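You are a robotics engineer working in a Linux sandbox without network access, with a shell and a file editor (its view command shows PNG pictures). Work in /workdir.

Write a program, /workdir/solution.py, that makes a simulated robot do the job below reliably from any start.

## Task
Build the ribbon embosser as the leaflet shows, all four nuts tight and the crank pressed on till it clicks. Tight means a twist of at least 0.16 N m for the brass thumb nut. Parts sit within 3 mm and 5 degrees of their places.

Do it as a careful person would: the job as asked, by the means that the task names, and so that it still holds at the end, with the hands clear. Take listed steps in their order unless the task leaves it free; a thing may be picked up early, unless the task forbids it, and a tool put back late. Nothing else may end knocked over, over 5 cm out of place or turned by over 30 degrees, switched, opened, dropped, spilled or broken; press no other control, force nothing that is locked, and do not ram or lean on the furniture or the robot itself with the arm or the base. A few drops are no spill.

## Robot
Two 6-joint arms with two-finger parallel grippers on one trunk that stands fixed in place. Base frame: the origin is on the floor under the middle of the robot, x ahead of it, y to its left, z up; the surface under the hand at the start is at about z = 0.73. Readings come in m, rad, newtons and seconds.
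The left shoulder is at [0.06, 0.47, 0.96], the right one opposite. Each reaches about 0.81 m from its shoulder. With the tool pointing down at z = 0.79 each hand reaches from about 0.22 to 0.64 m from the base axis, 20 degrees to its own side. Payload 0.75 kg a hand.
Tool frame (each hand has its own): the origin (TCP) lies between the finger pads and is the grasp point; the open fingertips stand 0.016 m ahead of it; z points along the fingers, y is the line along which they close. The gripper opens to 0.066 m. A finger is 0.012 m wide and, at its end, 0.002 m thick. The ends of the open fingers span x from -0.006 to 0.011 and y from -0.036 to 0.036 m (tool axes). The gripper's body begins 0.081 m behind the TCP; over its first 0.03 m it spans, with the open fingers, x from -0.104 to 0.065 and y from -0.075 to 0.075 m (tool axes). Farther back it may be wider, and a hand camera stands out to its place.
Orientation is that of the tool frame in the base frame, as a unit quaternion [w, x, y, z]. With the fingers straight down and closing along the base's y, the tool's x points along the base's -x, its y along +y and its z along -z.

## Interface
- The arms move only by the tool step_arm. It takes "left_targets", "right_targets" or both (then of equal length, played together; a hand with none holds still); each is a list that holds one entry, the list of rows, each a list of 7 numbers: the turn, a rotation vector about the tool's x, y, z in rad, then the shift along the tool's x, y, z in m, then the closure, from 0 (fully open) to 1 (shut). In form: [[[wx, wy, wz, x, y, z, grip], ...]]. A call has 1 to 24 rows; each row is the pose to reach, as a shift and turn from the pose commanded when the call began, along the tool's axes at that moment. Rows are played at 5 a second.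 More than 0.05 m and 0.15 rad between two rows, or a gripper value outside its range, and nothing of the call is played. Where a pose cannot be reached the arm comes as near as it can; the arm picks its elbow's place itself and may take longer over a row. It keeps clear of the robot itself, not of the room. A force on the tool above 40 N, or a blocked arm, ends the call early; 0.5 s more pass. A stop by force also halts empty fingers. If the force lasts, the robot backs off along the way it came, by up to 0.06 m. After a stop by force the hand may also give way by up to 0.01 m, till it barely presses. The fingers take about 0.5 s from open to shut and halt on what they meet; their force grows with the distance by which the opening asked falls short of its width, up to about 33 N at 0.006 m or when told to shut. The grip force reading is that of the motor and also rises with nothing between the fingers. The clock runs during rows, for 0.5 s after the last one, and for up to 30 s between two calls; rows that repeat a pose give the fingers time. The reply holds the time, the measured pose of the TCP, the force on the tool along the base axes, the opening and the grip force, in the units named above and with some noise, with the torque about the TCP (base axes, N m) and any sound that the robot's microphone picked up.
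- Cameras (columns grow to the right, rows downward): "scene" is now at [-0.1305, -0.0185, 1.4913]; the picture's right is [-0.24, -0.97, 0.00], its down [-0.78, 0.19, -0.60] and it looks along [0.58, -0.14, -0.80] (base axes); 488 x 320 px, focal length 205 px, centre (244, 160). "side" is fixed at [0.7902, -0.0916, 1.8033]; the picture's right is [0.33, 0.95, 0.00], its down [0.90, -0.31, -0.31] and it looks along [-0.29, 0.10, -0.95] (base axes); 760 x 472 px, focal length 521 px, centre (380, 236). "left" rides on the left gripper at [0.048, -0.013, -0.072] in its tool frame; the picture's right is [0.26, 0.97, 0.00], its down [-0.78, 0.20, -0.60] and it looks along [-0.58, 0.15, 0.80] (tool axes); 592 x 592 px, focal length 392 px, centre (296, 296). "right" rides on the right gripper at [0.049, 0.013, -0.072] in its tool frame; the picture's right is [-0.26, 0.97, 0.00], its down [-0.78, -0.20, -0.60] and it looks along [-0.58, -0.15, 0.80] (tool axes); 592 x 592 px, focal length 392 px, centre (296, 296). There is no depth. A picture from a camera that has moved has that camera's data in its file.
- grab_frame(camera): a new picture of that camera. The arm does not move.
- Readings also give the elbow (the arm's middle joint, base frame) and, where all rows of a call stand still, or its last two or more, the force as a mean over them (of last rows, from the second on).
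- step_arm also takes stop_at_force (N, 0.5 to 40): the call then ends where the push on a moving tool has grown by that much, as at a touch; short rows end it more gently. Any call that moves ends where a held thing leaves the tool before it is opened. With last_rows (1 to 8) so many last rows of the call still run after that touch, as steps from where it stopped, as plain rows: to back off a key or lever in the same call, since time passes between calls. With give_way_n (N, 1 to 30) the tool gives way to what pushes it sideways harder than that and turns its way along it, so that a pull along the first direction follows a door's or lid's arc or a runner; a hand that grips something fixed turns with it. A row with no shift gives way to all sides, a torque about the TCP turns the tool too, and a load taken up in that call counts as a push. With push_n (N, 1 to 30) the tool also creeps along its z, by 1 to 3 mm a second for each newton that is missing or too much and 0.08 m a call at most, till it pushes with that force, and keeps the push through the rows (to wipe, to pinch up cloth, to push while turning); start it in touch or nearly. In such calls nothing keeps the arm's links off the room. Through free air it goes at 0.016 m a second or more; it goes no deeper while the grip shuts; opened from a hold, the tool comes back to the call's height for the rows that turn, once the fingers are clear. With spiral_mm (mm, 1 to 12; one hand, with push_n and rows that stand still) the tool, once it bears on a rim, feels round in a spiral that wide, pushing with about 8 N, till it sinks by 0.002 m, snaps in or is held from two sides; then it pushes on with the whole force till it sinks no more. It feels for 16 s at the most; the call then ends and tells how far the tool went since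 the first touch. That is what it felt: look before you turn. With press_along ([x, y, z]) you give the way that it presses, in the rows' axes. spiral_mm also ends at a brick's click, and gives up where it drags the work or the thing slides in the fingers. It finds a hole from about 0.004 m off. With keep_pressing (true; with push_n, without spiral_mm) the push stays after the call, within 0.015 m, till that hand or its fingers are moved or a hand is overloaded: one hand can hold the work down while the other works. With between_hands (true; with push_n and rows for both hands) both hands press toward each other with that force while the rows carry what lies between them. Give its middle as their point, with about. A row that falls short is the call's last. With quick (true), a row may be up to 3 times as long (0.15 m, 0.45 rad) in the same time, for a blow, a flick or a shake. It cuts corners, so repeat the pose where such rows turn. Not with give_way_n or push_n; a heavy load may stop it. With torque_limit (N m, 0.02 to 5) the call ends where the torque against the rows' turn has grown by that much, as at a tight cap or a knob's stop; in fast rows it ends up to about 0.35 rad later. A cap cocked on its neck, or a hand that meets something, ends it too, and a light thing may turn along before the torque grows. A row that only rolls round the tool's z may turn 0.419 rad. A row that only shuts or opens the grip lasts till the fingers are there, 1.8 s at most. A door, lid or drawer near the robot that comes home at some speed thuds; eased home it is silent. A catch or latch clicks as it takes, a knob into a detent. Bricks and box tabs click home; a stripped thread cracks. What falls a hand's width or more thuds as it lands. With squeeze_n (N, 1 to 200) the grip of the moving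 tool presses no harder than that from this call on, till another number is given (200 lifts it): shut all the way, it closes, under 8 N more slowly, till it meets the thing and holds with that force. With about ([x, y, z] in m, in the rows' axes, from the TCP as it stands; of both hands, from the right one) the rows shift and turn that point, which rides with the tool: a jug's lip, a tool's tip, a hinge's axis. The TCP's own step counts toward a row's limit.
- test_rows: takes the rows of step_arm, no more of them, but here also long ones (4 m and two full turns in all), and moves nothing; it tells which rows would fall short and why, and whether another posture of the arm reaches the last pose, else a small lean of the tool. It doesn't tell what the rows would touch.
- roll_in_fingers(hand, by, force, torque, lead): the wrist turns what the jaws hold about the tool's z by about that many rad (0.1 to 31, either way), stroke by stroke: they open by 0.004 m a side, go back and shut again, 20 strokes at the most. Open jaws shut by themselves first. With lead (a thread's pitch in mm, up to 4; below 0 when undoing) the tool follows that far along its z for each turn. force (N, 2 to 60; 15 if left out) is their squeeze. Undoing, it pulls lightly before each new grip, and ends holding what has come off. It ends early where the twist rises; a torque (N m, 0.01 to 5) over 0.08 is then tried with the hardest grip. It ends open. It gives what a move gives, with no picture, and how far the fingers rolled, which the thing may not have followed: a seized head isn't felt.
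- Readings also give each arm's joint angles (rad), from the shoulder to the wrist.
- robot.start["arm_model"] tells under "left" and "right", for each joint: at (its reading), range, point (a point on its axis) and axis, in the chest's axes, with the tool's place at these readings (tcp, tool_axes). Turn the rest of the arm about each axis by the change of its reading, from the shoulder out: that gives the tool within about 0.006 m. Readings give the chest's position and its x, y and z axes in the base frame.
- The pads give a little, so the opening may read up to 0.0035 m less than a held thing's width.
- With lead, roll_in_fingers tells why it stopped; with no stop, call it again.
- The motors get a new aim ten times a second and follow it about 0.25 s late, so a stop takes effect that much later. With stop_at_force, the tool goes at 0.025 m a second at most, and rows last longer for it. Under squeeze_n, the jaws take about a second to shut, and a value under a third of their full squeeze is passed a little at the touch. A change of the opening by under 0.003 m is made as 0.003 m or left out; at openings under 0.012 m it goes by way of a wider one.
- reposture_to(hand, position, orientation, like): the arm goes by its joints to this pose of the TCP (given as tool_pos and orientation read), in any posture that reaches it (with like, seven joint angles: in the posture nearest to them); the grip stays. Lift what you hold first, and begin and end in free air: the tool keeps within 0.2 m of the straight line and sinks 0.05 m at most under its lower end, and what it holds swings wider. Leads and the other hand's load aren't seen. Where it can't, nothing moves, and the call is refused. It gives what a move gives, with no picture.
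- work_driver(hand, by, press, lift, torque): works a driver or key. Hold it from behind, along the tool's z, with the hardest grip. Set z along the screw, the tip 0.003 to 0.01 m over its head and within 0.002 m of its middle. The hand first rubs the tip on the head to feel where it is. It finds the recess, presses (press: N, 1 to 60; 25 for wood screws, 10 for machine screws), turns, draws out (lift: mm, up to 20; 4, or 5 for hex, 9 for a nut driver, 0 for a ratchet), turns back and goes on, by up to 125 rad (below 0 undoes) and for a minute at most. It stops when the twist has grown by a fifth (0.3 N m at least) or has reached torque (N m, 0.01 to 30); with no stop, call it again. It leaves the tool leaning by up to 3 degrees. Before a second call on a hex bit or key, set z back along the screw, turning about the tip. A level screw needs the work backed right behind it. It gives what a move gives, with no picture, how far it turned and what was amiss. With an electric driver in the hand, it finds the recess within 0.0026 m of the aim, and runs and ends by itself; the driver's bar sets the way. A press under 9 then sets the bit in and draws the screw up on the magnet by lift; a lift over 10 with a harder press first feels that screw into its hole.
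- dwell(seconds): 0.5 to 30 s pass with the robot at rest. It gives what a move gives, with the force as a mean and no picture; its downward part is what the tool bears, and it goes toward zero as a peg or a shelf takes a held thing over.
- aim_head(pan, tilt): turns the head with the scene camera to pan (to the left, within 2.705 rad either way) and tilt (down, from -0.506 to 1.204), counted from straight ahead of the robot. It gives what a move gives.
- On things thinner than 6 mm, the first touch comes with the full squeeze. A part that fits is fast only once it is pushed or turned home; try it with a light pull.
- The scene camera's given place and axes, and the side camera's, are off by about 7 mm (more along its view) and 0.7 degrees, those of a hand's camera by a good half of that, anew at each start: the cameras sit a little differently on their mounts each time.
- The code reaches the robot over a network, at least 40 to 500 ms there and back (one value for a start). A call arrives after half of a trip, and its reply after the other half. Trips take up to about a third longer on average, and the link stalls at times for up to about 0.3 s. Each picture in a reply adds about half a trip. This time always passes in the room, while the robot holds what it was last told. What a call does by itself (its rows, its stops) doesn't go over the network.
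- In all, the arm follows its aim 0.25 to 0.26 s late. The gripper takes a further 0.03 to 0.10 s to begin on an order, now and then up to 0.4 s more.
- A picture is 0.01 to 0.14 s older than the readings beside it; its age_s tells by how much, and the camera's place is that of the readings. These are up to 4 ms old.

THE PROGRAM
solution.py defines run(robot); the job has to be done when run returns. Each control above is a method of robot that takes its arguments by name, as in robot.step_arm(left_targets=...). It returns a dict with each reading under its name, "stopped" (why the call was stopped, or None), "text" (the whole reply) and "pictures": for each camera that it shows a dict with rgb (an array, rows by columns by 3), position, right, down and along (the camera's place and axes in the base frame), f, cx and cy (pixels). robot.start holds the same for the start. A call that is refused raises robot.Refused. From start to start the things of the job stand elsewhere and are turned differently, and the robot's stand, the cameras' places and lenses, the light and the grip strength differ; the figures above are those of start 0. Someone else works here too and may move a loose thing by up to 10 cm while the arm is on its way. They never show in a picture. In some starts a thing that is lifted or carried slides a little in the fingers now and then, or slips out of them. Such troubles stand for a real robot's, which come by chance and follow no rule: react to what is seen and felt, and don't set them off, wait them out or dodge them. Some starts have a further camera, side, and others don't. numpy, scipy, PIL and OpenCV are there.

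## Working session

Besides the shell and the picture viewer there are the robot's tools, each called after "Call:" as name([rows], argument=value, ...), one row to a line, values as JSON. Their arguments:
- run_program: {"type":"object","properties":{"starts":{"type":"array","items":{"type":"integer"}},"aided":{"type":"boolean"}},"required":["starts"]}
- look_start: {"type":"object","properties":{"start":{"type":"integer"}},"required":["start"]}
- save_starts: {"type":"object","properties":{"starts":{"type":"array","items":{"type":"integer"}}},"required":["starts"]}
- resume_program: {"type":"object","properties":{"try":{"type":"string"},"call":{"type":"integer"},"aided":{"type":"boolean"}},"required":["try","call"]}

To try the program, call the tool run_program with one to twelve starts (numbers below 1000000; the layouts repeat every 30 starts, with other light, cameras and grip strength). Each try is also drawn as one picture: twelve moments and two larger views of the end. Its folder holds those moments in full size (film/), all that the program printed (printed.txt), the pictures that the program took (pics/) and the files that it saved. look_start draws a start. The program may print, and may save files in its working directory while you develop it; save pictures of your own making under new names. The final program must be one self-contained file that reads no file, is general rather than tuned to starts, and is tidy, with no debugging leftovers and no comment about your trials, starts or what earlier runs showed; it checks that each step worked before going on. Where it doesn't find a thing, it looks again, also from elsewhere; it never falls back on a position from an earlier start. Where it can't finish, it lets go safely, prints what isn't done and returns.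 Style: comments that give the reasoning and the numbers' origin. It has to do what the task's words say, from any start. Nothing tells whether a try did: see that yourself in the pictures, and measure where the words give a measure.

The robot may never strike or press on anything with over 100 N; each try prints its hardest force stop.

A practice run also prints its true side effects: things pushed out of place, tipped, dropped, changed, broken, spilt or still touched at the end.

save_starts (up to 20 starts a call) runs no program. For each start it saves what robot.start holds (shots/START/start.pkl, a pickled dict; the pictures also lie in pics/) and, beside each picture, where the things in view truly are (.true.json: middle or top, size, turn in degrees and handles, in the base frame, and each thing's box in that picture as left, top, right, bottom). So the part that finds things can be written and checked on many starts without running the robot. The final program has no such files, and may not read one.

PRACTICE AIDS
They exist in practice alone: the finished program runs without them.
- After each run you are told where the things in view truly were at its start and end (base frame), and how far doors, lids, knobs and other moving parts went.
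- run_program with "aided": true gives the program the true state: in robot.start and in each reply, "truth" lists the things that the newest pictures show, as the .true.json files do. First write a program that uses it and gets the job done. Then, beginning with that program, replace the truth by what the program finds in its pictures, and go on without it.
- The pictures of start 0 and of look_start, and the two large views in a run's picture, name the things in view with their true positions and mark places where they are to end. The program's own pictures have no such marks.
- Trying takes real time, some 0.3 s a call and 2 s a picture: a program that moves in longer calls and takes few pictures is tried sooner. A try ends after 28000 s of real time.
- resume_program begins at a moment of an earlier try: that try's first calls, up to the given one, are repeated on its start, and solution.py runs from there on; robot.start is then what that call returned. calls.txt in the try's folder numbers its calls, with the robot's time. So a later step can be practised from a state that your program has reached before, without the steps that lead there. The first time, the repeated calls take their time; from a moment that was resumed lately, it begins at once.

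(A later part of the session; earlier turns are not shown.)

```bash
cd /workdir; cat src/a_base.py src/b_solid.py src/c_view.py
```

```text
"""Builds the ribbon embosser as its leaflet shows.

The readings put the hands some degrees off, so each arm first calibrates itself and its camera on
the embosser's frame. The hand cameras then find the parts, by fitting the edges of their known
shapes to the pictures. Each part is fetched, set down and gripped anew if need be, felt into its
seat and looked at there. Whatever goes wrong raises Trouble, after which the robot empties its
hands, looks again and tries anew.

Lengths are in m and angles in rad, unless a comment says mm or degrees.
"""

import contextlib
import copy
import itertools

import cv2
import numpy as np
from scipy.linalg import block_diag
from scipy.optimize import least_squares
from scipy.spatial import ConvexHull, cKDTree
from scipy.spatial.distance import cdist
from scipy.spatial.transform import Rotation

MM = 0.001
DEG = np.pi / 180
X, Y, Z = np.eye(3)


# ---------------------------------------------------------------- poses (4 x 4 matrices)

def pose(position=(0, 0, 0), axes=None):
    T = np.eye(4)
    T[:3, 3] = position
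    if axes is not None:
        T[:3, :3] = axes
    return T


def turn(vector, about=(0, 0, 0)):
    """The turn by a rotation vector round a point."""
    R = cv2.Rodrigues(np.asarray(vector, float))[0]
    return pose(about - R @ about, R)


def spins(axis, angles):
    """A stack of turns round the x, y or z axis (0, 1 or 2)."""
    i, j = (axis + 1) % 3, (axis + 2) % 3
    T = np.tile(np.eye(4), np.shape(angles) + (1, 1))
    T[..., i, i] = T[..., j, j] = np.cos(angles)
    T[..., j, i] = np.sin(angles)
    T[..., i, j] = -T[..., j, i]
    return T


def inv(T):
    return pose(-T[:3, :3].T @ T[:3, 3], T[:3, :3].T)


def apply(T, points):
    """Points moved by a pose, or by each pose of a stack."""
    shift = T[:3, 3] if T.ndim == 2 else T[..., None, :3, 3]
    return points @ np.swapaxes(T[..., :3, :3], -1, -2) + shift


def to_twist(T):
    """Rotation vector and shift, in the order that step_arm's rows have them."""
    return np.r_[Rotation.from_matrix(T[:3, :3]).as_rotvec(), T[:3, 3]]


def from_twist(v):
    return pose(v[3:]) @ turn(v[:3])


def between(A, B, share):
    return A @ from_twist(to_twist(inv(A) @ B) * share)


def apart(A, B):
    """Distance and angle between two poses."""
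    v = to_twist(inv(A) @ B)
    return np.linalg.norm(v[3:]), np.linalg.norm(v[:3])


def unit(v):
    return v / np.maximum(np.linalg.norm(v, axis=-1, keepdims=True), 1e-12)


def swing(a, b):
    """The rotation vector of the shortest turn that takes direction a to direction b."""
    axis = np.cross(a, b) + 1e-9 * np.cross(a, np.roll(a, 1))       # any axis will do for opposites
    return unit(axis) * np.arctan2(np.linalg.norm(axis), np.dot(a, b))


def nearest_rotation(M):
    u, _, vt = np.linalg.svd(M)
    return u @ vt


# ---------------------------------------------------------------- solids
# A piece is a closed surface: an array of triangles in mm, anticlockwise from outside.

def skin(rings, closed=False):
    """Triangles between successive rings of points."""
    a = np.asarray(rings, float)
    b = np.roll(a, -1, 0)
    if not closed:
        a, b = a[:-1], b[:-1]
    a2, b2 = np.roll(a, -1, 1), np.roll(b, -1, 1)
    return np.concatenate([np.stack([a, a2, b2], -2), np.stack([a, b2, b], -2)]).reshape(-1, 3, 3)


def loft(rings):
    """A body through a row of convex cross-sections, with flat ends."""
    rings = np.asarray(rings, float)
    ends = [np.broadcast_to(r.mean(0), r.shape) for r in (rings[0], rings[-1])]
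    return skin([ends[0], *rings, ends[1]])


def block(half_x, half_y, z0, z1, at=(0, 0), bevel=0.0):
    """An upright box, its top edges bevelled if asked."""
    levels = [(z0, 0), (z1 - bevel, 0), (z1, bevel)] if bevel else [(z0, 0), (z1, 0)]
    return loft([[(at[0] + i * (half_x - b), at[1] + j * (half_y - b), z)
                  for i, j in ((1, 1), (-1, 1), (-1, -1), (1, -1))] for z, b in levels])


def slab(xs, lows, highs, y0, y1):
    """A profile, given by its lower and upper outline over x, drawn out along y."""
    return loft([[(x, y0, lo), (x, y1, lo), (x, y1, hi), (x, y0, hi)]
                 for x, lo, hi in np.broadcast(xs, lows, highs)])


def turned(profile, at=(0, 0), sides=24):
    """A body turned round z from its (radius, z) outline, taken anticlockwise."""
    a = np.arange(sides) * 2 * np.pi / sides
    grow = 2 / (1 + np.cos(np.pi / sides))      # the polygon straddles the circle
    return skin([np.c_[at[0] + grow * r * np.cos(a), at[1] + grow * r * np.sin(a), np.full(sides, z)]
                 for r, z in profile], closed=profile[0][0] > 0)


def rod(radius, z0, z1, at=(0, 0), sides=24):
    return turned([(0, z0), (radius, z0), (radius, z1), (0, z1)], at, sides)


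def along_y(piece):
    return apply(turn(-90 * DEG * X), piece)


def inside(triangles, points):
    """Which points lie within the closed surfaces, by the solid angle that these subtend."""
    total = np.zeros(len(points))
    for k in range(0, len(triangles), 64):
        a, b, c = unit(triangles[None, k:k + 64] - points[:, None, None]).transpose(2, 0, 1, 3)
        total += np.arctan2((a * np.cross(b, c)).sum(-1), 1 + (a * b + b * c + c * a).sum(-1)).sum(1)
    return total > np.pi


class Solid:
    """Pieces as the camera sees them: triangles that hide things, and points along the edges.

    Holes are pieces turned inside out that only lend their edges.
    """

    def __init__(self, pieces, holes=(), spacing=1.0):
        pieces = [self._proper(p) for p in pieces]
        self.triangles = np.concatenate(pieces) * MM
        samples = []
        for k, piece in enumerate(pieces):
            s = self._edge_samples(piece, spacing)
            for other in pieces[:k] + pieces[k + 1:]:
                s = s[~self._swallowed(s, other)]
            samples.append(s)
        for hole in holes:
            s = self._edge_samples(self._proper(hole), spacing)
            samples.append(s[(s[:, 2] * s[:, 3]).sum(1) < 0.5])
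        s = np.concatenate(samples)
        self.points, self.tangents, self.face_a, self.face_b = s[:, 0] * MM, s[:, 1], s[:, 2], s[:, 3]
        self.sharp = (self.face_a * self.face_b).sum(1) < np.cos(35 * DEG)
        self.spacing = spacing * MM
        self.corners = np.unique(self.triangles.reshape(-1, 3).round(6), axis=0)
        self.corners = self.corners[ConvexHull(self.corners).vertices]

    @staticmethod
    def _proper(piece):
        area = np.linalg.norm(np.cross(piece[:, 1] - piece[:, 0], piece[:, 2] - piece[:, 0]), axis=1)
        piece = piece[area > 1e-6]
        return piece if np.linalg.det(piece).sum() > 0 else piece[:, ::-1]

    @staticmethod
    def _edge_samples(piece, spacing):
        """Rows of (point, tangent, one face's normal, the other's) wherever the surface bends."""
        normals = unit(np.cross(piece[:, 1] - piece[:, 0], piece[:, 2] - piece[:, 0]))
        faces, rows = {}, []
        for corners, normal in zip(piece.round(4).tolist(), normals):
            for a, b in zip(corners, corners[1:] + corners[:1]):
                faces.setdefault(tuple(sorted((tuple(a), tuple(b)))), []).append(normal)
        for (a, b), pair in faces.items():
            if len(pair) == 2 and pair[0] @ pair[1] < 0.999:
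                a, way = np.array(a), np.subtract(b, a)
                n = max(1, round(np.linalg.norm(way) / spacing))
                row = np.tile([a, unit(way), *pair], (n, 1, 1))
                row[:, 0] += np.outer((np.arange(n) + 0.5) / n, way)
                rows.append(row)
        return np.concatenate(rows)

    @staticmethod
    def _swallowed(samples, other):
        """Edge points that lie within another piece, or flush with its surface."""
        p, a, b = samples[:, 0], samples[:, 2] * 0.02, samples[:, 3] * 0.02
        near = np.all((p > other.min((0, 1)) - 0.1) & (p < other.max((0, 1)) + 0.1), 1)
        beside_a, beside_b, beyond = (inside(other, q[near]) for q in (p + a - b, p + b - a, p + a + b))
        near[near] = np.where(beyond, beside_a & beside_b, beside_a != beside_b)
        return near

    @staticmethod
    def joined(members):
        """One solid made of several, each given with its pose."""
        whole = copy.copy(members[0][0])
        for name in ("triangles", "points", "corners"):
            setattr(whole, name, np.concatenate([apply(T, getattr(s, name)) for s, T in members]))
        for name in ("tangents", "face_a", "face_b"):
            setattr(whole, name, np.concatenate([getattr(s, name) @ T[:3, :3].T for s, T in members]))
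        whole.sharp = np.concatenate([s.sharp for s, _ in members])
        return whole

    def outline(self, eye):
        """Indices of the edge points that make a crease or a silhouette for an eye at that place."""
        ray = unit(eye - self.points)
        a, b = (ray * self.face_a).sum(1), (ray * self.face_b).sum(1)
        return np.flatnonzero((a * b < 0) | (self.sharp & (a > 0) & (b > 0)))


def hidden(points, triangles):
    """Which points are behind a triangle; all in the camera's frame."""
    normals = np.cross(triangles[:, 1] - triangles[:, 0], triangles[:, 2] - triangles[:, 0])
    offset = (normals * triangles[:, 0]).sum(1)
    front = offset < 0
    triangles, normals, offset = triangles[front], normals[front], offset[front]
    points = (points - 0.4 * MM * unit(points)).astype(np.float32)      # a point doesn't hide itself
    covered = points @ normals.T.astype(np.float32) < offset.astype(np.float32)
    for k in range(3):
        covered &= points @ np.cross(triangles[:, k], triangles[:, k - 2]).T.astype(np.float32) <= 0
    return covered.any(1)


# ---------------------------------------------------------------- pictures

def sample(image, uv):
    uv = np.asarray(uv, np.float32)
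    flat = cv2.remap(image, uv.reshape(len(uv), -1, 2), None, cv2.INTER_LINEAR, borderMode=cv2.BORDER_CONSTANT)
    return flat.reshape(uv.shape[:-1] + image.shape[2:])


class View:
    """A picture, its camera's pose, and what is known to block the sight."""

    def __init__(self, picture):
        self.rgb = np.asarray(picture["rgb"], np.float32)
        self.f = float(picture["f"])
        self.centre = np.array([picture["cx"], picture["cy"]]) - 0.5       # in pixel indices
        axes = np.array([picture[k] for k in ("right", "down", "along")], float).T
        self.given = pose(picture["position"], nearest_rotation(axes))
        self.camera = self.given
        self.free = np.ones(self.rgb.shape[:2], np.float32)
        smooth = cv2.GaussianBlur(self.rgb, (0, 0), 0.8)
        self.dx, self.dy = (cv2.Scharr(smooth, -1, i, 1 - i) / 32 for i in (1, 0))
        # Most of a picture is plain, so the lower gradients tell its grain.
        self.grain = max(0.15, np.percentile(np.linalg.norm(self.dx[::3, ::3], axis=2), 40))
        self.edge_maps = {}

    def cut_out(self, points):
        """The part of the picture round some points, to be kept without the rest."""
        uv = self.pixel(points)
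        (u0, v0), (u1, v1) = (np.maximum(corner, 0).astype(int) for corner in (uv.min(0) - 25, uv.max(0) + 25))
        part = copy.copy(self)
        part.rgb, part.dx, part.dy, part.free = (a[v0:v1, u0:u1].copy() for a in (self.rgb, self.dx, self.dy, self.free))
        part.centre, part.edge_maps = self.centre - [u0, v0], {}
        return part

    def project(self, points):
        """Pixels of points given in the camera's frame."""
        return points[..., :2] / np.maximum(points[..., 2:], 1e-3) * self.f + self.centre

    def pixel(self, points):
        return self.project(apply(inv(self.camera), np.asarray(points, float)))

    def on_level(self, uv, z):
        """Where the rays through these pixels meet the level plane at height z."""
        uv = np.asarray(uv, float)
        rays = np.concatenate([(uv - self.centre) / self.f, np.ones(uv.shape[:-1] + (1,))], -1)
        rays = rays @ self.camera[:3, :3].T
        return self.camera[:3, 3] + rays * (z - self.camera[2, 3]) / np.minimum(rays[..., 2:], -1e-3)

    def cover(self, solid, T):
        """The mask of the pixels that a solid covers."""
        triangles = apply(inv(self.camera) @ T, solid.triangles)
        mask = np.zeros(self.free.shape, np.uint8)
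        for corners in self.project(triangles[(triangles[..., 2] > 2 * MM).all(1)]):
            cv2.fillConvexPoly(mask, (corners * 8).round().astype(np.int32), 1, shift=3)
        return mask

    def edges(self, solid, T, others=(), pitch=3.0):
        """A solid's visible edge points and their tangents, in its own frame, some pitch pixels apart."""
        M = inv(self.camera) @ T
        index = solid.outline(inv(M)[:3, 3])
        p = apply(M, solid.points[index])
        uv = self.project(p)
        keep = (p[:, 2] > 10 * MM) & np.all((uv > 4) & (uv < np.array(self.free.shape[::-1]) - 5), 1)
        if not keep.any():
            return np.zeros((0, 3)), np.zeros((0, 3))
        keep &= sample(self.free, uv) > 0.99
        # Thin out evenly: a point is kept with the share of the pitch that it stands for.
        t = solid.tangents[index] @ M[:3, :3].T
        length = np.linalg.norm(self.project(p + t * solid.spacing) - uv, axis=1)
        keep &= np.diff(np.floor(np.cumsum(np.minimum(length / pitch, 1) * keep)), prepend=0) > 0
        index, p = index[keep], p[keep]
        for other, place in ((solid, T), *others):
            keep = ~hidden(p, apply(inv(self.camera) @ place, other.triangles))
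            index, p = index[keep], p[keep]
        return solid.points[index], solid.tangents[index]

    def edge_map(self, slack):
        """For each of eight directions, how much more edge runs that way than others within slack pixels."""
        if slack not in self.edge_maps:
            xx, yy, xy = (cv2.blur(cv2.transform(a * b, np.ones((1, 3))), (3, 3))
                          for a, b in ((self.dx, self.dx), (self.dy, self.dy), (self.dx, self.dy)))
            size = np.sqrt(np.hypot(xx - yy, 2 * xy))
            clear = np.maximum(size - self.grain, 0) * (size > 0.8 * cv2.dilate(size, np.ones((3, 3)))) * self.free
            strength = clear / (clear + 4 * self.grain)
            cos, sin = ((xx - yy) / (size ** 2 + 1e-6), 2 * xy / (size ** 2 + 1e-6))
            wide = np.ones((2 * (slack // 2) + 1,) * 2)
            maps = np.array([cv2.GaussianBlur(cv2.dilate(
                strength * np.maximum(2.5 * (cos * float(np.cos(a)) + sin * float(np.sin(a))) - 1.5, 0), wide),
                (0, 0), slack / 2) for a in np.arange(8) * np.pi / 4])
            maps -= maps.mean(0)
            maps[:, [0, -1]] = maps[:, :, [0, -1]] = 0
            self.edge_maps[slack] = maps
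        return self.edge_maps[slack]

    def edge_peaks(self, uv, normal, reach):
        """Offsets along the normals at which the picture has edges, and their strengths (0 to 1)."""
        steps = np.arange(-reach - 1, reach + 2)
        tangent = normal @ [[0, 1], [-1, 0]]
        at = (uv[:, None, None] + steps[:, None, None] * normal[:, None, None]
              + np.array([-1.5, 0, 1.5])[:, None] * tangent[:, None, None])
        dx, dy = sample(self.dx, at).mean(2), sample(self.dy, at).mean(2)
        across, along = (np.linalg.norm(dx * d[:, 0, None, None] + dy * d[:, 1, None, None], axis=2)
                         for d in (normal, tangent))
        before, here, after = across[:, :-2], across[:, 1:-1], across[:, 2:]
        peak = (here >= before) & (here > after) & (sample(self.free, at[:, 1:-1, 1]) > 0.5)
        offset = steps[1:-1] + peak * 0.5 * (after - before) / np.maximum(2 * here - before - after, 1e-6)
        clear = np.maximum(here - 2 * along[:, 1:-1] - self.grain, 0) * peak
        return offset, clear / (clear + 3 * self.grain)


class Match:
    """The edges that a picture offers round the outline of a solid at a guessed pose."""

    def __init__(self, view, solid, T, others, reach, pitch=3.0):
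        self.view = view
        self.points, self.tangents = view.edges(solid, T, others, pitch)
        if len(self.points):
            M = inv(view.camera) @ T
            self.uv = view.project(apply(M, self.points))
            ahead = view.project(apply(M, self.points + self.tangents * 0.1 * MM))
            self.normal = unit(ahead - self.uv) @ [[0, -1], [1, 0]]
            self.offsets, self.strengths = view.edge_peaks(self.uv, self.normal, int(np.ceil(reach)))

    def pull(self, T, aside, blur):
        """Each point's offset to the edges within about blur pixels, the trust in it, and the
        offset's derivatives by a twist of the solid and by the camera's being aside."""
        M = inv(self.view.camera) @ T
        p = apply(M, self.points) + [*aside, 0]
        gap = self.offsets - ((self.view.project(p) - self.uv) * self.normal).sum(1)[:, None]
        w = self.strengths * np.exp(-0.5 * (gap / blur) ** 2)
        total = w.sum(1)
        slope = np.c_[self.normal, -(self.normal * p[:, :2]).sum(1) / p[:, 2]] * self.view.f / p[:, 2:]
        own = slope @ M[:3, :3]
        return ((w * gap).sum(1) / np.maximum(total, 1e-9), total / (total + 0.15),
                np.c_[np.cross(self.points, own), own], slope[:, :2])


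def spread(T, shift, angle, axes=np.eye(3)):
    """Information matrix on a twist of T, from standard deviations along the given base axes."""
    B = np.kron(np.eye(2), axes.T @ T[:3, :3])
    return B.T @ np.diag(1 / np.r_[np.broadcast_to(angle, 3), np.broadcast_to(shift, 3)] ** 2) @ B


class Fit:
    """The pose at which a solid's edges lie on those of one or more pictures.

    It is drawn to the guess by the prior. The pictures' edges attract from reach pixels away at
    first, and from ever nearer. score is the share of the outline that ends up on an edge, and
    weakest is that share for the direction that does worst.
    Neighbouring points share their errors, so all together count as no more than worth points
    that are each a pixel unsure.
    """

    def __init__(self, views, solid, guess, prior, others=(), reach=8.0, start=None, pitch=3.0, worth=25):
        T = guess if start is None else start
        self.score, self.weakest, self.count, self.information = 0.0, 0.0, 0, prior
        blur, asides = reach / 2, np.zeros((len(views), 2))
        firmness = 1 / (1.2 * MM if len(views) > 1 else 1e-6) ** 2      # by so much two pictures disagree
        while True:
            matches = {k: Match(v, solid, T, others, 2.5 * blur + 1 + 3 * (len(views) > 1), pitch) for k, v in enumerate(views)}
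            seeing = [k for k, match in matches.items() if len(match.points)]
            if not seeing:
                break
            for _ in range(5):
                gap, trust, J, beside = zip(*(matches[k].pull(T, asides[k], blur) for k in seeing))
                gap, trust, J = np.concatenate(gap), np.concatenate(trust), np.c_[np.concatenate(J), block_diag(*beside)]
                w = trust / max(1.0, blur / 2) ** 2 / (1 + len(trust) / (worth * len(seeing)))
                information = block_diag(prior, firmness * np.eye(2 * len(seeing))) + (J.T * w) @ J
                back = np.r_[prior @ to_twist(inv(guess) @ T), firmness * asides[seeing].ravel()]
                step = np.linalg.solve(information, J.T @ (w * gap) - back)
                T, self.information = T @ from_twist(step[:6]), information[:6, :6]
                asides[seeing] += step[6:].reshape(-1, 2)
            if blur <= 0.8:
                hits = trust * np.exp(-gap ** 2) / 0.85
                normals = np.concatenate([matches[k].normal for k in seeing])
                shares = np.linalg.solve(normals.T @ normals + 1e-3 * np.eye(2), (normals.T * hits) @ normals)
                self.score, self.weakest, self.count = hits.mean(), np.linalg.eigvals(shares).real.min(), len(hits)
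                break
            blur = max(0.8, blur / 1.8)
        self.pose = T


DRAWS = np.random.default_rng(0).normal(size=(4000, 6)).astype(np.float32)


def scan(view, solid, guess, prior, others=(), slack=4, draws=2000):
    """Of random poses round a guess, the one whose outline meets most edges: (merit, pose)."""
    points, tangents = view.edges(solid, guess, others, pitch=slack + 1)
    if len(points) < 10:
        return 0.0, guess
    keep = np.linspace(0, len(points) - 1, min(len(points), 200)).astype(int)
    points, tangents = points[keep], tangents[keep]
    M = inv(view.camera) @ guess
    p = apply(M, points)
    uv = view.project(p)
    way = view.project(apply(M, points + tangents * 0.1 * MM)) - uv
    direction = np.round(np.arctan2(way[:, 0], -way[:, 1]) * 8 / np.pi).astype(np.int32) % 8
    twists = DRAWS[:draws] @ np.linalg.cholesky(np.linalg.inv(prior)).T.astype(np.float32)
    maps = view.edge_map(slack)
    index = direction
    for k, size in ((1, maps.shape[1]), (0, maps.shape[2])):       # pixels move linearly with small twists
        slope = (M[k, :3] - p[:, k, None] / p[:, 2:] * M[2, :3]) * view.f / p[:, 2:]
        moved = twists @ np.c_[np.cross(points, slope), slope].T.astype(np.float32) + (uv[:, k] + 0.5).astype(np.float32)
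        index = index * size + np.clip(moved, 0, size - 1).astype(np.int32)
    merit = maps.take(index).mean(1)
    return float(merit.max()), guess @ from_twist(twists[merit.argmax()].astype(float))


def find(view, solid, guess, prior, others=(), slack=4, worth=25):
    """A fit that also succeeds when the guess is many pixels off."""
    rough = scan(view, solid, guess, prior / 1.5, others, 2 * slack)[1]
    finer = scan(view, solid, rough, prior * 6, others, slack)[1]
    fits = [Fit([view], solid, guess, prior, others, reach=1.5 * slack, start=start, worth=worth) for start in (finer, guess)]
    return max(fits, key=lambda fit: fit.score)
```

```bash
cd /workdir; cat src/d_hand.py src/e_kit.py
```

```text
# ---------------------------------------------------------------- the hand
# Sizes in mm in the tool frame, measured on the hand cameras' own pictures of the hands.

FULL_OPENING = 66 * MM
EMPTY = 0.6 * MM                        # shut fingers that read less than this hold nothing
TIP = np.array([3.2, 0, 16.1]) * MM     # middle of the line in which the shut fingertips meet
TAPER = 0.1                             # the inner faces draw apart towards the palm: only the tips pinch


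def finger_pieces():
    """The finger on the +y side when shut: two struts that meet in the tip, a bulge and a foot."""
    def ring(x0, x1, z):
        back = 16.1 - z
        inner, outer = TAPER * back, 2.2 + 0.42 * min(back, 57.6)
        return [(x0, inner, z), (x1, inner, z), (x1, outer, z), (x0, outer, z)]

    front, rear = (lambda z: 8.1 + 0.2 * (16.1 - z)), (lambda z: -1.7 - 0.363 * (16.1 - z))
    arc = np.linspace(-88, 88, 12) * DEG
    return [loft([ring(front(z) - 9.8, front(z), z) for z in (-41.5, 16.1)]),
            loft([ring(rear(z), rear(z) + 10, z) for z in (-63.5, -41.5, 16.1)]),
            loft([ring(13.9, 14.9 + 10.2 * np.cos(a), -48.5 + 10.2 * np.sin(a)) for a in arc]),
            loft([ring(-19, 17.8, z) for z in (-76.5, -55.3)])]


FINGERS = [Solid([piece * [1, side, 1] for piece in finger_pieces()]) for side in (1, -1)]


def fingers(opening):
    return Solid.joined([(finger, pose(side * opening / 2 * Y)) for finger, side in zip(FINGERS, (1, -1))])


def thinned(points, cell):
    """One point of each cube of that size."""
    return points[np.unique(np.floor(points / cell), axis=0, return_index=True)[1]]


def box_points(*ranges):
    """Points 12 mm or less apart on the faces of a box."""
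    axes = [np.linspace(lo, hi, int(np.ceil((hi - lo) / 12)) + 1) for lo, hi in ranges]
    points = np.array(list(itertools.product(*axes)))
    return points[((points == points.min(0)) | (points == points.max(0))).any(1)] * MM


def finger_points(opening):
    """Points on both fingers, densest towards the tips, for keeping them clear of things."""
    one = FINGER_POINTS + opening / 2 * Y
    return np.r_[one, one * [1, -1, 1]]


FINGER_POINTS = np.r_[thinned(FINGERS[0].points[FINGERS[0].points[:, 2] > 0], 3 * MM),
                      thinned(FINGERS[0].points[FINGERS[0].points[:, 2] <= 0], 7 * MM)]
# The cameras' poses in the tool frame (twists), the mean over many calibrations.
CAMERA_MOUNTS = {"left": (-0.54339, -0.41818, 1.264, 0.04828, -0.01286, -0.07364),
                 "right": (-0.44767, -0.58243, 1.75926, 0.04822, 0.01273, -0.07284)}
# Slide rail, motor, a depth camera, the wrist, and either hand's own camera with its bracket.
BODY_POINTS = np.concatenate([
    box_points((-17, 19), (-74, 74), (-95, -73)), box_points((-28, 17), (-22, 22), (-132, -95)),
    box_points((-106, -58), (-22, 22), (-132, -96)), box_points((-30, 30), (-30, 30), (-230, -140))[::2],
    *(apply(from_twist(np.array(mount)), box_points((-8, 8), (-8, 8), (-16, 0))) for mount in CAMERA_MOUNTS.values()),
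    box_points((28, 42), (-14, 14), (-86, -78))])
BODY = Solid([block(86, 74, -132, -70, (-20, 0)), block(40, 40, -240, -132)], spacing=20)      # as the other hand shuns it


# ---------------------------------------------------------------- the kit
# Sizes in mm, fitted to close pictures. Every part's own axes are those of the frame when it is in
# its seat: x along the ribbon's way, y along the rollers, z up.

POST_Y, POST_TOP, STUD_X, STUD_TOP, SLOT_FLOOR = 62.0, 107.8, 24.0, 131.1, 24.9
BASE_TOP, SOCKET_X, SOCKET_FLOOR, SOCKET_TOP = 10.7, 46.1, 12.6, 24.1
MAT_TOP, TABLE_TOP = -0.6, -9.6         # in the frame's own coordinates
MAT = (-210, 320, -319, 319)            # its least and greatest x and y
NEAR_CRADLE = pose(np.array([-7, 211.5, 16.2]) * MM)      # four pegs on the mat, between which the black roller comes


def frame_pieces():
    yield block(65.3, 81.6, 0, BASE_TOP, bevel=1.5)
    for j in (-1, 1):
        yield block(10, 8, BASE_TOP, SLOT_FLOOR, (0, j * POST_Y))
        yield skin([[(j * SOCKET_X + a * x, b * y, z) for a, b in ((1, 1), (-1, 1), (-1, -1), (1, -1))]
                    for x, y, z in ((10.7, 16.2, BASE_TOP), (16, 20.1, BASE_TOP),
                                    (16, 20.1, SOCKET_TOP), (10.7, 16.2, SOCKET_TOP))], closed=True)
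        for i in (-1, 1):
            yield block(10.95, 8, BASE_TOP, POST_TOP, (i * 20.95, j * POST_Y), bevel=2)
            yield turned([(0, POST_TOP), (2.85, POST_TOP), (2.85, STUD_TOP - 1.5), (1.65, STUD_TOP), (0, STUD_TOP)],
                         (i * STUD_X, j * POST_Y), sides=12)


def bearing_pieces(height, upper_groove, lower_groove):
    """A block between two flanges that straddle the posts, with half-round grooves for the shafts."""
    a = np.linspace(np.pi, 0, 9)
    depth = np.r_[0, 5.4 * np.sin(a), 0]
    return [slab(np.r_[-half, 5.4 * np.cos(a), half], depth * lower_groove, height - depth * upper_groove, y0, y1)
            for half, y0, y1 in ((14, -11.7, -8.66), (9.5, -8.66, 8.66), (14, 8.66, 11.7))]


def tube(bore, radius, height, sunk=1.2):
    """A ring, its bore countersunk at both ends."""
    return turned([(bore + sunk, 0), (radius, 0), (radius, height), (bore + sunk, height), (bore, height - sunk), (bore, sunk)])


def roller_piece(right_end):
    return along_y(turned([(0, -right_end), (4.95, -right_end), (4.95, -47), (9, -47), (9, -34.8), (16.8, -34.8),
                           (16.8, 34.8), (9, 34.8), (9, 47), (4.95, 47), (4.95, 76.5), (0, 76.5)]))


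def crank_pieces():
    """Hub, arm and handle; the bore opens to +y and the arm points along x."""
    a = np.linspace(0, np.pi / 2, 7)
    half = 10.7 * np.r_[np.sin(a), np.cos(a)]
    return [along_y(tube(5, 11, 18.3)), slab(np.r_[-10.7 * np.cos(a), 42 + 10.7 * np.sin(a)], -half, half, -5.4, 0),
            along_y(turned([(0, -39), (8.5, -39), (11, -36.5), (11, -6.4), (0, -6.4)])) + [42, 0, 0]]


def pinches(tips, closing, width, ahead, degrees, bite=0.0, cost=0.0, firm=True):
    """Grips as (tool pose, width, cost, firm), with the fingertips bite mm beyond a point.

    The fingers point along ahead, turned round the closing line by each of the angles. A grip that
    isn't firm will do to move a part, but not to seat it.
    """
    for angle, y in itertools.product(degrees, (closing, -closing)):
        z = apply(turn(angle * DEG * closing), ahead)
        yield pose((np.array(tips) + bite * z) * MM, np.c_[np.cross(y, z), y, z]) @ pose(-TIP), width * MM, cost, firm


def table_grips():
    """A feed table is gripped by a rail, for the frame is in the way of any grip across it."""
    # From the side: one finger lies over the rail, its tip nearly on the plate, the other under the plate's edge.
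    # The line between the rail's corners leans by 23 degrees; a grip that is pitched far beyond that rolls it over.
    for pitch, x, angle in itertools.product(np.array([28, 34, 40]) * DEG, (-22, -11, 0, 11, 22),
                                             (-45, -30, -22, -19, -16, -13, -7, 0, 7, 13, 16, 19, 22, 30, 45)):
        ahead, closing = np.array([0, np.cos(pitch), -np.sin(pitch)]), np.array([0, np.sin(pitch), np.cos(pitch)])
        beyond = min(5.5 / np.sin(pitch + TAPER) - 4.9 * abs(np.sin(angle * DEG)), 8)     # past the rail's inner edge
        width = np.array([0, 4.6, 11]) @ closing
        if x * angle >= 0 or abs(x) < 20 or abs(angle) < 25:
            yield pinches(np.array([x, -31.4, 48.4]) - width / 2 * closing + beyond * ahead, closing, width, ahead, [angle],
                          cost=0.3 + abs(angle) / 80 + abs(x) / 60 + abs(pitch - 37 * DEG))
    # From above by the rail's two faces, or right across; and, for one that has tipped, by the plate or the foot.
    for x, angle in itertools.product((-15, 0, 15), range(-60, 61, 15)):
        yield pinches((x, 33.7, 43.2 + 4.9 * abs(np.sin(angle * DEG))), Y, 4.6, -Z, [angle], cost=0.8 + abs(angle) / 120, firm=False)
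    yield pinches((0, 0, 40), X, 48, -Z, range(-75, 76, 15), 4, cost=0.2, firm=False)
    yield pinches((17, 0, 39.9), Z, 5, -X, range(-45, 46, 15), cost=0.6, firm=False)
    yield pinches((0, 0, 15), X, 20, Z, range(-60, 61, 15), cost=0.4)
    yield pinches((0, 0, 15), Y, 30, Z, range(-75, 76, 15), cost=0.4)


def half_turns(axis, centre=(0, 0, 0)):
    return np.array([np.eye(4), turn(np.pi * axis, np.array(centre) * MM)])


def combined(first, second):
    return (first[:, None] @ second).reshape(-1, 4, 4)


class Kind:
    """A sort of part: its shape, the turns that leave it looking the same, how it rests and is gripped."""

    def __init__(self, name, count, paint, painted, pieces, symmetries, grips, holes=(), weight=0.0):
        """painted is the share of its picture that can be counted on to show its paint; weight is in N."""
        self.name, self.count, self.paint, self.painted, self.weight = name, count, paint, painted, weight
        self.solid, self.symmetries = Solid(pieces, holes), symmetries
        volumes = np.linalg.det(self.solid.triangles)
        self.middle = volumes @ self.solid.triangles.sum(1) / 4 / volumes.sum()
        self.radius = np.linalg.norm(self.solid.corners - self.middle, axis=1).max()
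        self.points = thinned(self.solid.points, 6 * MM)
        kept, known = [], np.zeros((0, 4, 4))
        for grip in itertools.chain(*grips):        # one grip stands for all that the symmetries make of it
            clear = cdist(apply(grip[0], BODY_POINTS), self.points).min() > 12 * MM
            if clear and not (np.abs(known - grip[0]).max((1, 2)) < 1e-4).any():
                kept.append(grip)
                known = np.r_[known, symmetries @ grip[0]]
        poses, self.widths, self.grip_costs, self.firm = (np.array(column) for column in zip(*kept))
        self.grips = symmetries @ poses[:, None]    # by grip and symmetry
        self.rests = list(self._rests())
        self.steady = [side for side, rest in enumerate(self.rests) if min(angle for angle, *_ in self.brinks(rest)) > 13 * DEG]
        self.least_area = painted * min(ConvexHull(apply(T, self.solid.corners)[:, :2]).volume for T in self.rests) / MM ** 2
        self.lyings = []                            # its axes in each rest, every 30 degrees, without look-alikes
        for T in combined(spins(2, np.arange(0, 360, 30) * DEG), np.array(self.rests)):
            if not any(((T @ symmetries)[:, :3, :3] * axes).sum((1, 2)).max() > 2.98 for axes in self.lyings):
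                self.lyings.append(T[:3, :3])

    def _rests(self):
        """The poses in which it lies on the plane z = 0, with its middle over the origin."""
        planes, known = ConvexHull(self.solid.corners).equations, np.zeros((0, 3))
        depths = -(planes[:, :3] @ self.middle + planes[:, 3])
        for k in np.argsort(planes[:, 2]):          # upright first
            down = planes[k, :3]
            stable = (planes[:, :3] @ (self.middle + depths[k] * down) + planes[:, 3]).max() < 0.01 * MM
            if stable and depths[k] < 2.5 * depths.min() and not (known @ down > np.cos(12 * DEG)).any():
                known = np.r_[known, self.symmetries[:, :3, :3] @ down]
                yield pose(depths[k] * Z) @ turn(swing(-down, Z)) @ pose(-self.middle)

    def brinks(self, rest):
        """For each edge that it rests on: the angle at which it would topple over that edge, the axis, and a point on it."""
        corners, height = apply(rest, self.solid.corners), apply(rest, self.middle)[2]
        for x, y, offset in ConvexHull(corners[corners[:, 2] < 0.3 * MM, :2]).equations:
            yield np.arctan2(-offset, height), np.array([-y, x, 0]), -offset * np.array([x, y, 0])

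    def lying(self, T):
        """The number of the rest that is most like a pose, and by what angle the pose is tipped out of it."""
        cosines = [(self.symmetries[:, :3, :3] @ rest[2, :3] @ T[2, :3]).max() for rest in self.rests]
        return int(np.argmax(cosines)), np.arccos(min(max(cosines), 1))

    def nearest(self, T, other):
        """Of the poses that look like T, the one turned most like the other."""
        poses = T @ self.symmetries
        return poses[np.argmax((poses[:, :3, :3] * other[:3, :3]).sum((1, 2)))]


ROUND = range(0, 360, 10)
SPINS = np.arange(24) * 15 * DEG


def bearing_grips(height, levels):
    """By the flat faces, which stay outside the posts, or by the ends of a flange, to stand it up."""
    return [*(pinches((0, 0, z), Y, 23.4, -Z, ROUND, cost=0.15 * k) for k, z in enumerate(levels)),
            pinches((0, 10.2, height / 2), X, 28, -Y, range(-60, 61, 10), 1, cost=0.5)]


def roller_grips():
    """Round the drum, the tips well past its middle so that it can't drop out."""
    return [pinches((0, y, 0), X, 33, -Z, [angle], bite, cost=abs(angle) / 60 + cost) for angle in range(-50, 51, 10)
            for y, bite, cost in ((0, 7, 0), (0, 3.5, 0.4), (15, 3.5, 0.8))]


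def crank_grips():
    """By the handle, from either side, and leaning away from the arm, which will come to stand beside the fingers.

    To be moved it may also be held less leaning, or by the hub.
    """
    for spin, lean in itertools.product((-20, -10, 0, 10, 20, 160, 170, 180, 190, 200), np.arange(-20, 41, 10) * DEG):
        closing, ahead = apply(turn(spin * DEG * Y), np.array([X, (0, np.sin(lean), -np.cos(lean))]))
        yield pinches((42, -22, 0), closing, 22, ahead, [0], 2.5, abs(np.sin(spin * DEG)), firm=lean > 15 * DEG)
    yield pinches((0, 10, 0), X, 22, -Y, range(-105, 106, 15), 2.5, 0.6, firm=False)
    yield pinches((0, 10, 0), Z, 22, -Y, range(-60, 61, 15), 2.5, 0.6, firm=False)


FRAME = Solid(list(frame_pieces()), spacing=1.5)
UPRIGHTS = Solid(list(frame_pieces())[1:], spacing=20)              # the frame less its base plate,
PLATE = Solid([block(60, 76, 0, BASE_TOP)], spacing=20)             # and the plate less its rim
LONG_END = Solid([along_y(rod(4.95, -98.4, -79))])                  # of the brass roller's shaft: what the other end lacks
# What stands round the frame: the mat, the four cleats, and the leaflet that leans back by 32 degrees.
SURROUNDINGS = Solid([block((MAT[1] - MAT[0]) / 2, MAT[3], TABLE_TOP, MAT_TOP, ((MAT[0] + MAT[1]) / 2, 0)),
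                      *(block(4.7, 25, MAT_TOP, 6, (i * 71.4, 0)) for i in (-1, 1)),
                      *(block(25, 4.7, MAT_TOP, 6, (0, j * 85.8)) for j in (-1, 1)),
                      slab(np.linspace(153, 320, 31), MAT_TOP, np.linspace(5, 272, 31), -208, 208)], spacing=20)
WHITE = Kind("white lower bearing", 2, "pale", 0.8, bearing_pieces(13.9, 1, 0), half_turns(Z), bearing_grips(13.9, (6.5,)))
BLACK = Kind("black middle bearing", 2, "black", 0.75, bearing_pieces(34, 1, 1), combined(half_turns(Z), half_turns(Y, (0, 0, 17))),
             bearing_grips(34, (17, 22)))
BLUE = Kind("blue upper bearing", 2, "blue", 0.7, bearing_pieces(13.7, 0, 1)
            + [turned([(0, 13.7), (2.9, 13.7), (2.9, 24.6), (1.7, 25.8), (0, 25.8)], sides=16)],
            half_turns(Z), bearing_grips(13.7, (7.5,)))
PLAIN = Kind("black plain roller", 1, "black", 0.5, [roller_piece(76.5)], combined(spins(1, SPINS), half_turns(Z)), roller_grips(),
             weight=2.0)
BRASS = Kind("brass pattern roller", 1, "brass", 0.4, [roller_piece(98.4)], spins(1, SPINS), roller_grips(), weight=5.0)
SPRING = Kind("red spring", 2, "red", 0.65, [tube(3.4, 8.4, 19.8)], combined(spins(2, SPINS), half_turns(Y, (0, 0, 9.9))),
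              [pinches((0, 0, z), Y, 17, -Z, ROUND, cost=cost) for z, cost in ((15.5, 0), (13, 0.3))])
BAR = Kind("bridge bar", 2, "pale", 0.75, [block(32.8, 8.8, 0, 10.4)], combined(half_turns(Z), half_turns(Y, (0, 0, 5.2))),
           [pinches((0, 0, 5.2), Y, 18, -Z, [a for a in ROUND if not 60 < a % 180 < 120]),
            pinches((0, 0, 5.2), Z, 11, Y, range(-45, 46, 15), cost=0.3), pinches((0, -3, 5.2), Z, 11, Y, (-15, 0, 15), cost=0.5)],
           holes=[rod(3.8, 0, 10.4, (i * STUD_X, 0)) for i in (-1, 1)])
NUT = Kind("thumb nut", 4, "brass", 0.55, [tube(3.2, 12.25, 12.6, sunk=0.1)], combined(spins(2, SPINS), half_turns(Y, (0, 0, 6.3))),
           [pinches((0, 0, 6.3), Y, 25, -Z, ROUND, bite, cost) for bite, cost in ((3, 0), (1, 0.3))])
TRAY = Kind("feed table", 2, "pale", 0.8, [block(10.1, 15, 0, 37.4), block(23.8, 36, 37.4, 42.4)]
            + [block(23.8, 2.3, 42.4, 48.4, (0, j * 33.7)) for j in (-1, 1)], half_turns(Z), table_grips())
CRANK = Kind("crank", 1, "teal", 0.15, crank_pieces(), np.eye(4)[None], crank_grips())
KINDS = (WHITE, BLACK, BLUE, PLAIN, BRASS, SPRING, BAR, NUT, TRAY, CRANK)
```

```bash
cd /workdir; cat src/f_arm.py src/g_room.py
```

```text
# ---------------------------------------------------------------- the arms
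# Joints: waist, shoulder, elbow, forearm roll, wrist pitch, wrist roll. Lengths and ranges are those
# of robot.start["arm_model"], the ranges less a margin for the commands' lead.

UPPER_ARM, FOREARM, HAND = np.array([0.0595, 0, 0.3]), 0.3, 0.1998
LOWEST = np.array([-3.0, -1.7, 0.45, -2.95, 0.15, -2.98])      # short of a straight elbow and wrist
HIGHEST = np.array([3.0, 1.22, 3.0, 2.95, 2.1, 2.98])
FAST, SLOW, GENTLE = 35 * MM, 10 * MM, 3 * MM                   # a row's length, at five rows a second
STIFFNESS = np.array([65, 240, 240, 50, 50, 8.0])             # N m / rad, from torque readings against lag


class Trouble(Exception):
    """Something didn't go as planned; whoever catches this looks again and tries anew."""


class Stopped(Trouble):
    """The robot ended a move early."""


def strain(q):
    """A cost for postures near the ends of the joints' ranges, infinite beyond them."""
    room = np.minimum(q - LOWEST, HIGHEST - q)
    cost = (np.clip(1 - room / [0.2, 0.1, 0.35, 0.3, 0.35, 0.2], 0, 1) ** 2).sum(-1)
    return np.where((room >= 0).all(-1), cost, np.inf)


class Arm:
    """Poses are where the tool truly is: the readings with the calibrated errors taken out."""

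    def __init__(self, robot, side):
        self.robot, self.side, self.sign = robot, side, 1 if side == "left" else -1
        chest = pose(robot.start["chest position"], np.array(robot.start["chest axes"]).T)
        self.shoulder = chest @ pose(robot.start["arm_model"][side]["point"][1])
        self.errors = np.zeros(12)          # offsets of the six joints, then a twist of the fingers
        self.mount = from_twist(np.array(CAMERA_MOUNTS[side]))
        self.trim = np.zeros((2, 6))        # what has been learnt about sag and friction, see lead
        self.push = np.zeros(6)             # where each command stands in its joint's play, -1 to 1
        self.opening, self.last_view = FULL_OPENING, None
        self.held, self.taken_from = None, None     # a thing with its pose in the hand; its pose at the grasp
        self.clicked = False                # whether a click was heard since this was last reset
        self.read(robot.start)
        self.origin = self.command = self.aim = self.q      # rows count from the origin
        self.adrift = False                 # whether a stop has made the origin unsure
        self.stated_mount = inv(self.by_readings(self.q)) @ View(robot.start["pictures"][side]).given

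    def by_readings(self, q):
        q = np.moveaxis(q, -1, 0)
        return (self.shoulder @ spins(2, q[0]) @ spins(1, q[1]) @ pose(UPPER_ARM) @ spins(1, q[2]) @ pose(FOREARM * Z)
                @ spins(2, q[3]) @ spins(1, q[4]) @ spins(2, q[5]) @ pose(HAND * Z))

    def readings_for(self, T):
        """The joint readings for a pose, elbow up; out of reach, the elbow comes out straight."""
        T = inv(self.shoulder) @ T
        x, y, z = np.moveaxis(T[..., :3, 3] - HAND * T[..., :3, 2], -1, 0)
        upper, kink = np.linalg.norm(UPPER_ARM), np.arctan2(UPPER_ARM[0], UPPER_ARM[2])
        bend = np.arccos(np.clip((x * x + y * y + z * z - upper ** 2 - FOREARM ** 2) / (2 * upper * FOREARM), -1, 1))
        waist = np.arctan2(y, x)
        lean = np.arctan2(np.hypot(x, y), z) - np.arctan2(FOREARM * np.sin(bend), upper + FOREARM * np.cos(bend))
        W = spins(1, -lean - bend) @ spins(2, -waist) @ T
        return np.stack([waist, lean - kink, bend + kink, np.arctan2(W[..., 1, 2], W[..., 0, 2]),
                         np.arccos(np.clip(W[..., 2, 2], -1, 1)), np.arctan2(W[..., 2, 1], -W[..., 2, 0])], -1)

    def tool(self, q, errors=None):
        errors = self.errors if errors is None else errors
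        return self.by_readings(q + errors[:6]) @ from_twist(errors[6:])

    def joints(self, T):
        q = self.readings_for(T @ inv(from_twist(self.errors[6:]))) - self.errors[:6]
        q[..., 2] -= 1.0 * (q[..., 2] + self.errors[2] < 0.2)         # keep what is out of reach out of range
        return (q + np.pi) % (2 * np.pi) - np.pi

    @property
    def pose(self):
        return self.tool(self.q)

    def bearing(self, point):
        """The direction in which the shoulder sees a point."""
        toward = point - self.shoulder[:3, 3]
        return np.arctan2(toward[..., 1], toward[..., 0])

    def overload(self, point, weight):
        """By how many N m a weight at that point is more than the shoulder can raise; it can still hold and lower it.

        The shoulder's friction grows with the load, and stalls it with the brass roller 0.68 m out.
        """
        return np.maximum(weight * np.linalg.norm((point - self.shoulder[:3, 3])[..., :2], axis=-1) - 3.33, 0)

    def solids(self):
        """The hand's body, its fingers, and what they hold, with their poses."""
        T = self.pose
        return [(BODY, T), (fingers(self.width), T)] + ([(self.held[0].kind.solid, T @ self.held[1])] if self.held else [])

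    def read(self, reply):
        # The position is read more finely than the joints, and these more finely than the quaternion.
        q = np.array(reply[self.side + "_joint angles"])[[0, 1, 3, 4, 5, 6]]
        q[[0, 3, 5]] *= -self.sign
        self.q = self.readings_for(pose(reply[self.side + "_tool_pos"], self.by_readings(q)[:3, :3]))
        self.width = reply[self.side + "_gripper_width"]
        self.reply = reply
        self.clicked |= any(sound in reply.get("text", "") for sound in ("click", "snap"))

    def reposture(self, q):
        """Goes to a posture by an absolute command, from which the relative ones then count."""
        T = self.by_readings(q)
        like = np.insert(q * np.where(np.isin(range(6), (0, 3, 5)), -self.sign, 1), 2, 0)
        self.read(self.robot.reposture_to(hand=self.side, position=T[:3, 3].tolist(), like=like.tolist(),
                                          orientation=np.roll(Rotation.from_matrix(T[:3, :3]).as_quat(), 1).tolist()))
        self.origin = self.command = self.aim = q
        self.adrift = False

    def divided(self, path, step, angle):
        """A joint path with points put in, so that the tool moves and turns no more than that between two."""
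        fine = [path[0]]
        for a, b in zip(path, path[1:]):
            poses = self.by_readings(np.linspace(a, b, 5))
            moves = np.array([apart(A, B) for A, B in zip(poses, poses[1:])]).max(0) * 4
            fine += list(np.linspace(a, b, int(np.ceil(max(moves[0] / step, moves[1] / angle, 1))) + 1)[1:])
        return np.array(fine)

    def play(self, commands, **options):
        """Sends joint commands as rows."""
        commands = self.divided([self.origin, *np.minimum(commands, HIGHEST + [0.05, 0, 0.1, 0.1, 0.09, 0.07])], 0.047, 0.14)[1:]
        grip = float(np.clip(1 - self.opening / FULL_OPENING, 0, 1))
        for k in range(0, len(commands), 24):
            rows = [[*to_twist(T).tolist(), grip] for T in inv(self.by_readings(self.origin)) @ self.by_readings(commands[k:k + 24])]
            self.read(self.robot.step_arm(**{self.side + "_targets": [rows]}, **options))
            self.origin = self.command = commands[k:k + 24][-1]
            if self.reply["stopped"] or "out of reach" in self.reply["text"]:
                self.origin = self.aim = self.q         # the robot now counts from where it is
                self.command, self.adrift = self.q + self.lead(self.q)[0], True
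                raise Stopped("the %s arm: %s" % (self.side, self.reply["stopped"] or "out of reach"))

    def lead(self, q):
        """What a command must add to a joint angle against sag, and against friction while it grows.

        Both were measured by moving the joints to and fro; the shoulder's grow with the reach.
        """
        reach = 0.306 * np.sin(q[1] + 0.196) + FOREARM * np.sin(q[1] + q[2])
        sag = [0, -37 * reach, -8.5 * np.sin(q[1] + q[2]), 6.5 * np.sin(q[3]) * np.sin(q[4]), 0, 0]
        lead = np.array([sag, [3.0, 4 + 24 * reach, 7.5, 3.0, 3.5, 3.0]]) * 1e-3 + self.trim
        if self.held and self.held[0].kind.weight:
            lead[0] += self.slopes(q)[:, 2] * self.held[0].kind.weight / STIFFNESS
        return lead

    def follow(self, *legs, free=True, wait=0, **options):
        """Moves along joint paths, each given with the length of its rows, after waiting so many rows for the fingers.

        Friction acts like play in each joint, so the command leads in the direction of travel.
        What is still missing at the end of a move in free air goes to improve the lead.
        """
        commands, last = [self.command] * wait, self.q
        for path, step in legs:
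            for q in self.divided([last, *path], step, 4 * step)[1:]:
                self.push = np.clip(self.push + (q - last) / 0.002, -1, 1)
                sag, friction = self.lead(q)
                commands.append(q + sag + self.push * friction)
                last = q
        self.aim = last
        self.play(commands + commands[-1:] * (len(commands) > 2), **options)
        if free:
            rest = np.clip(self.aim - self.q, -0.012, 0.012)
            limits = np.array([[6, 30, 25, 8, 12, 6], [1.5, 6, 4, 1.5, 2, 1.5]]) * 1e-3
            self.trim = np.clip(self.trim + [0.55 * rest, 0.15 * self.push * rest], -limits, limits)

    def line(self, T, start=None):
        """The joint path that takes the tool straight to a pose."""
        start = self.pose if start is None else start
        distance, angle = apart(start, T)
        shares = np.linspace(0, 1, int(max(distance / (8 * MM), angle / 0.06)) + 2)
        path = self.joints(np.array([between(start, T, share) for share in shares]))
        if (path < LOWEST - 0.06).any() or (path > HIGHEST + 0.02).any() or np.abs(np.diff(path, axis=0)).max() > 0.6:
            raise Trouble("a straight move would leave the %s arm's reach" % self.side)
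        return path[1:]

    def reach(self, T):
        """Goes the last short way to a pose, and makes up for what it misses."""
        self.follow((self.line(T), GENTLE * 1.5), free=False)
        if apart(self.pose, T)[0] > 1.5 * MM:
            self.follow((self.line(T), GENTLE), free=False)

    def draw_back(self):
        """Takes the fingers away from what they were at, slowly at first."""
        near = self.pose @ pose(-15 * MM * Z)
        far = self.joints(self.pose @ pose(-APPROACH * Z))
        self.follow((self.line(near), GENTLE * 1.5), ([far] if strain(far) < np.inf else [], SLOW), free=not self.adrift)

    def slopes(self, q):
        """How fast the fingertips shift and turn with each joint: six rows of six."""
        T, moved = self.tool(q), self.tool(q + 1e-5 * np.eye(6))
        turns = Rotation.from_matrix(moved[:, :3, :3] @ T[:3, :3].T).as_rotvec()
        return np.c_[apply(moved, TIP[None])[:, 0] - apply(T, TIP), turns] / 1e-5

    def leaning(self, T, force, torque=(0, 0, 0), rows=4):
        """Commands under which the fingertips, held back at a pose, come to exert a force and a torque.

        Merely aiming beyond the pose would also push sideways, since the joints yield unequally.
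        """
        self.aim = self.joints(T)
        bend = self.slopes(self.aim) @ np.r_[force, torque] / STIFFNESS
        sag, friction = self.lead(self.aim)
        self.push = np.clip(bend / friction, -1, 1)
        return list(np.linspace(self.command, self.aim + sag + self.push * friction + bend, rows + 1)[1:])

    def press(self, T, force, torque=(0, 0, 0)):
        self.play(self.leaning(T, force, torque))

    def grip(self, opening, squeeze=200):
        """Opens the fingers that far, or shuts them with 0; a squeeze of 200 N stands for all they have."""
        self.opening = opening
        self.play([self.command] * 2, squeeze_n=squeeze)

    def look(self):
        """A picture from the hand, with the calibrated pose of the camera and the fingers masked."""
        view = View(self.robot.grab_frame(camera=self.side)["pictures"][self.side])
        self.q = view.q = self.readings_for(view.given @ inv(self.stated_mount))
        view.camera = self.pose @ self.mount
        view.hand = fingers(self.width), self.pose
        view.free = 1.0 - cv2.dilate(view.cover(*view.hand), np.ones((7, 7))).astype(np.float32)
        self.last_view = view
        return view


# ---------------------------------------------------------------- obstacles and routes

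class Relief:
    """The height of everything, on a millimetre grid, grown by each of several margins.

    What the calibration leaves of the arms' errors makes the table seem to slope by up to a degree,
    which over the mat is more than the fingertips' room. So the grid is kept with that slope taken out.
    """

    MARGINS = (1, 5, 12, 20)
    CORNER, SHAPE = np.array([-0.1, -0.8]), (1600, 1100)
    DECK_FRONT, DECK_TOP = 0.2, 0.835       # the robot's own deck, as the scene and side cameras show it

    def __init__(self, frame, solids):
        self.centre, self.slope, self.floor = frame[:2, 3], -frame[:2, 2], apply(frame, TABLE_TOP * MM * Z)[2]
        height = np.full(self.SHAPE, self.floor / MM, np.float32)
        height[:, :int((self.DECK_FRONT - self.CORNER[0]) / MM)] = self.DECK_TOP / MM
        triangles = np.concatenate([np.zeros((0, 3, 3))] + [apply(T, s.triangles) for s, T in solids])
        triangles = triangles[np.cross(triangles[:, 1] - triangles[:, 0], triangles[:, 2] - triangles[:, 0])[:, 2] > 1e-9]
        tops = (triangles[..., 2] - self.rise(triangles)).max(1) / MM
        cells = ((triangles[..., :2] - self.CORNER) / MM * 8).round().astype(np.int32)
        for k in np.argsort(tops):
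            cv2.fillConvexPoly(height, cells[k], float(tops[k]), shift=3)
        self.height = height
        self.grown = [cv2.dilate(height, np.ones((2 * m + 1, 2 * m + 1))) + m for m in self.MARGINS]

    def rise(self, points):
        return (points[..., 0] - self.centre[0]) * self.slope[0] + (points[..., 1] - self.centre[1]) * self.slope[1]

    def at(self, points, heights=None):
        cells = np.clip((points[..., :2] - self.CORNER) / MM + 0.5, 0, np.array(self.SHAPE[::-1]) - 1).astype(np.int32)
        heights = self.height if heights is None else heights
        return heights.take(cells[..., 1] * self.SHAPE[1] + cells[..., 0]) * MM + self.rise(points)

    def room(self, tools, points, level):
        """For each tool pose, the least height of the points over the relief grown by that level's margin."""
        points = apply(tools, points)
        return (points[..., 2] - self.at(points, self.grown[level])).min(-1)

    def clear(self, tools, points, level):
        """Which poses keep these points clear by that level's margin, and the hand's body by the next."""
        return (self.room(tools, points, level) > 0) & (self.room(tools, BODY_POINTS, level + 1) > 0)


CRUISE = 40 * MM        # over the table: above the pegs of the mat's cradles, which the relief lacks


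def route(arm, relief, goal, points):
    """Three legs that lead to the goal: out of the near things, across, and in again.

    The ways out draw back along the fingers or rise straight up, and then raise the whole arm at
    the shoulder, which is never out of reach. points are the fingers and what they hold.
    """
    def clear(path, level):
        tools = arm.tool(arm.divided(path, (4 + 5 * level) * MM, 0.03 + 0.03 * level)[1:])
        return relief.clear(tools, points, level).all() and (level < 2 or apply(tools, points)[..., 2].min() > relief.floor + CRUISE)

    def ways_out(q, needs_must=False):
        ways = []
        for back, rise in ((0, 0), (0.03, 0), (0.07, 0), (0, 0.04), (0, 0.08), (0.02, 0.05)):
            drawn = arm.joints(pose(rise * Z) @ arm.tool(q) @ pose(-back * Z))
            if back + rise and (np.abs(drawn - q).max() > 1 or strain(drawn) == np.inf):
                continue
            for lift in (0, 0.06, 0.14, 0.25, 0.4, 0.6):
                path = [q, drawn, drawn - [0, lift, 0, 0, 0, 0]]
                if clear(path[-1:] * 2, 2):
                    if clear(path, 0):
                        ways.append((back + rise + 0.6 * lift + (0 if clear(path, 1) else 0.3), path))
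                    elif needs_must:    # a hand that is already hard by something leaves the way it came
                        ways.append((10 - 10 * (rise if arm.held else back) + lift, path))
        return ways

    for (_, out), (_, into) in sorted(itertools.product(ways_out(arm.q, True), ways_out(goal)), key=lambda w: w[0][0] + w[1][0]):
        if clear([out[-1], into[-1]], 2):
            return (out[1:], 2 * SLOW), (into[-1:], FAST), (into[-2::-1], 1.5 * SLOW)
    raise Trouble("no free way for the %s arm" % arm.side)
```

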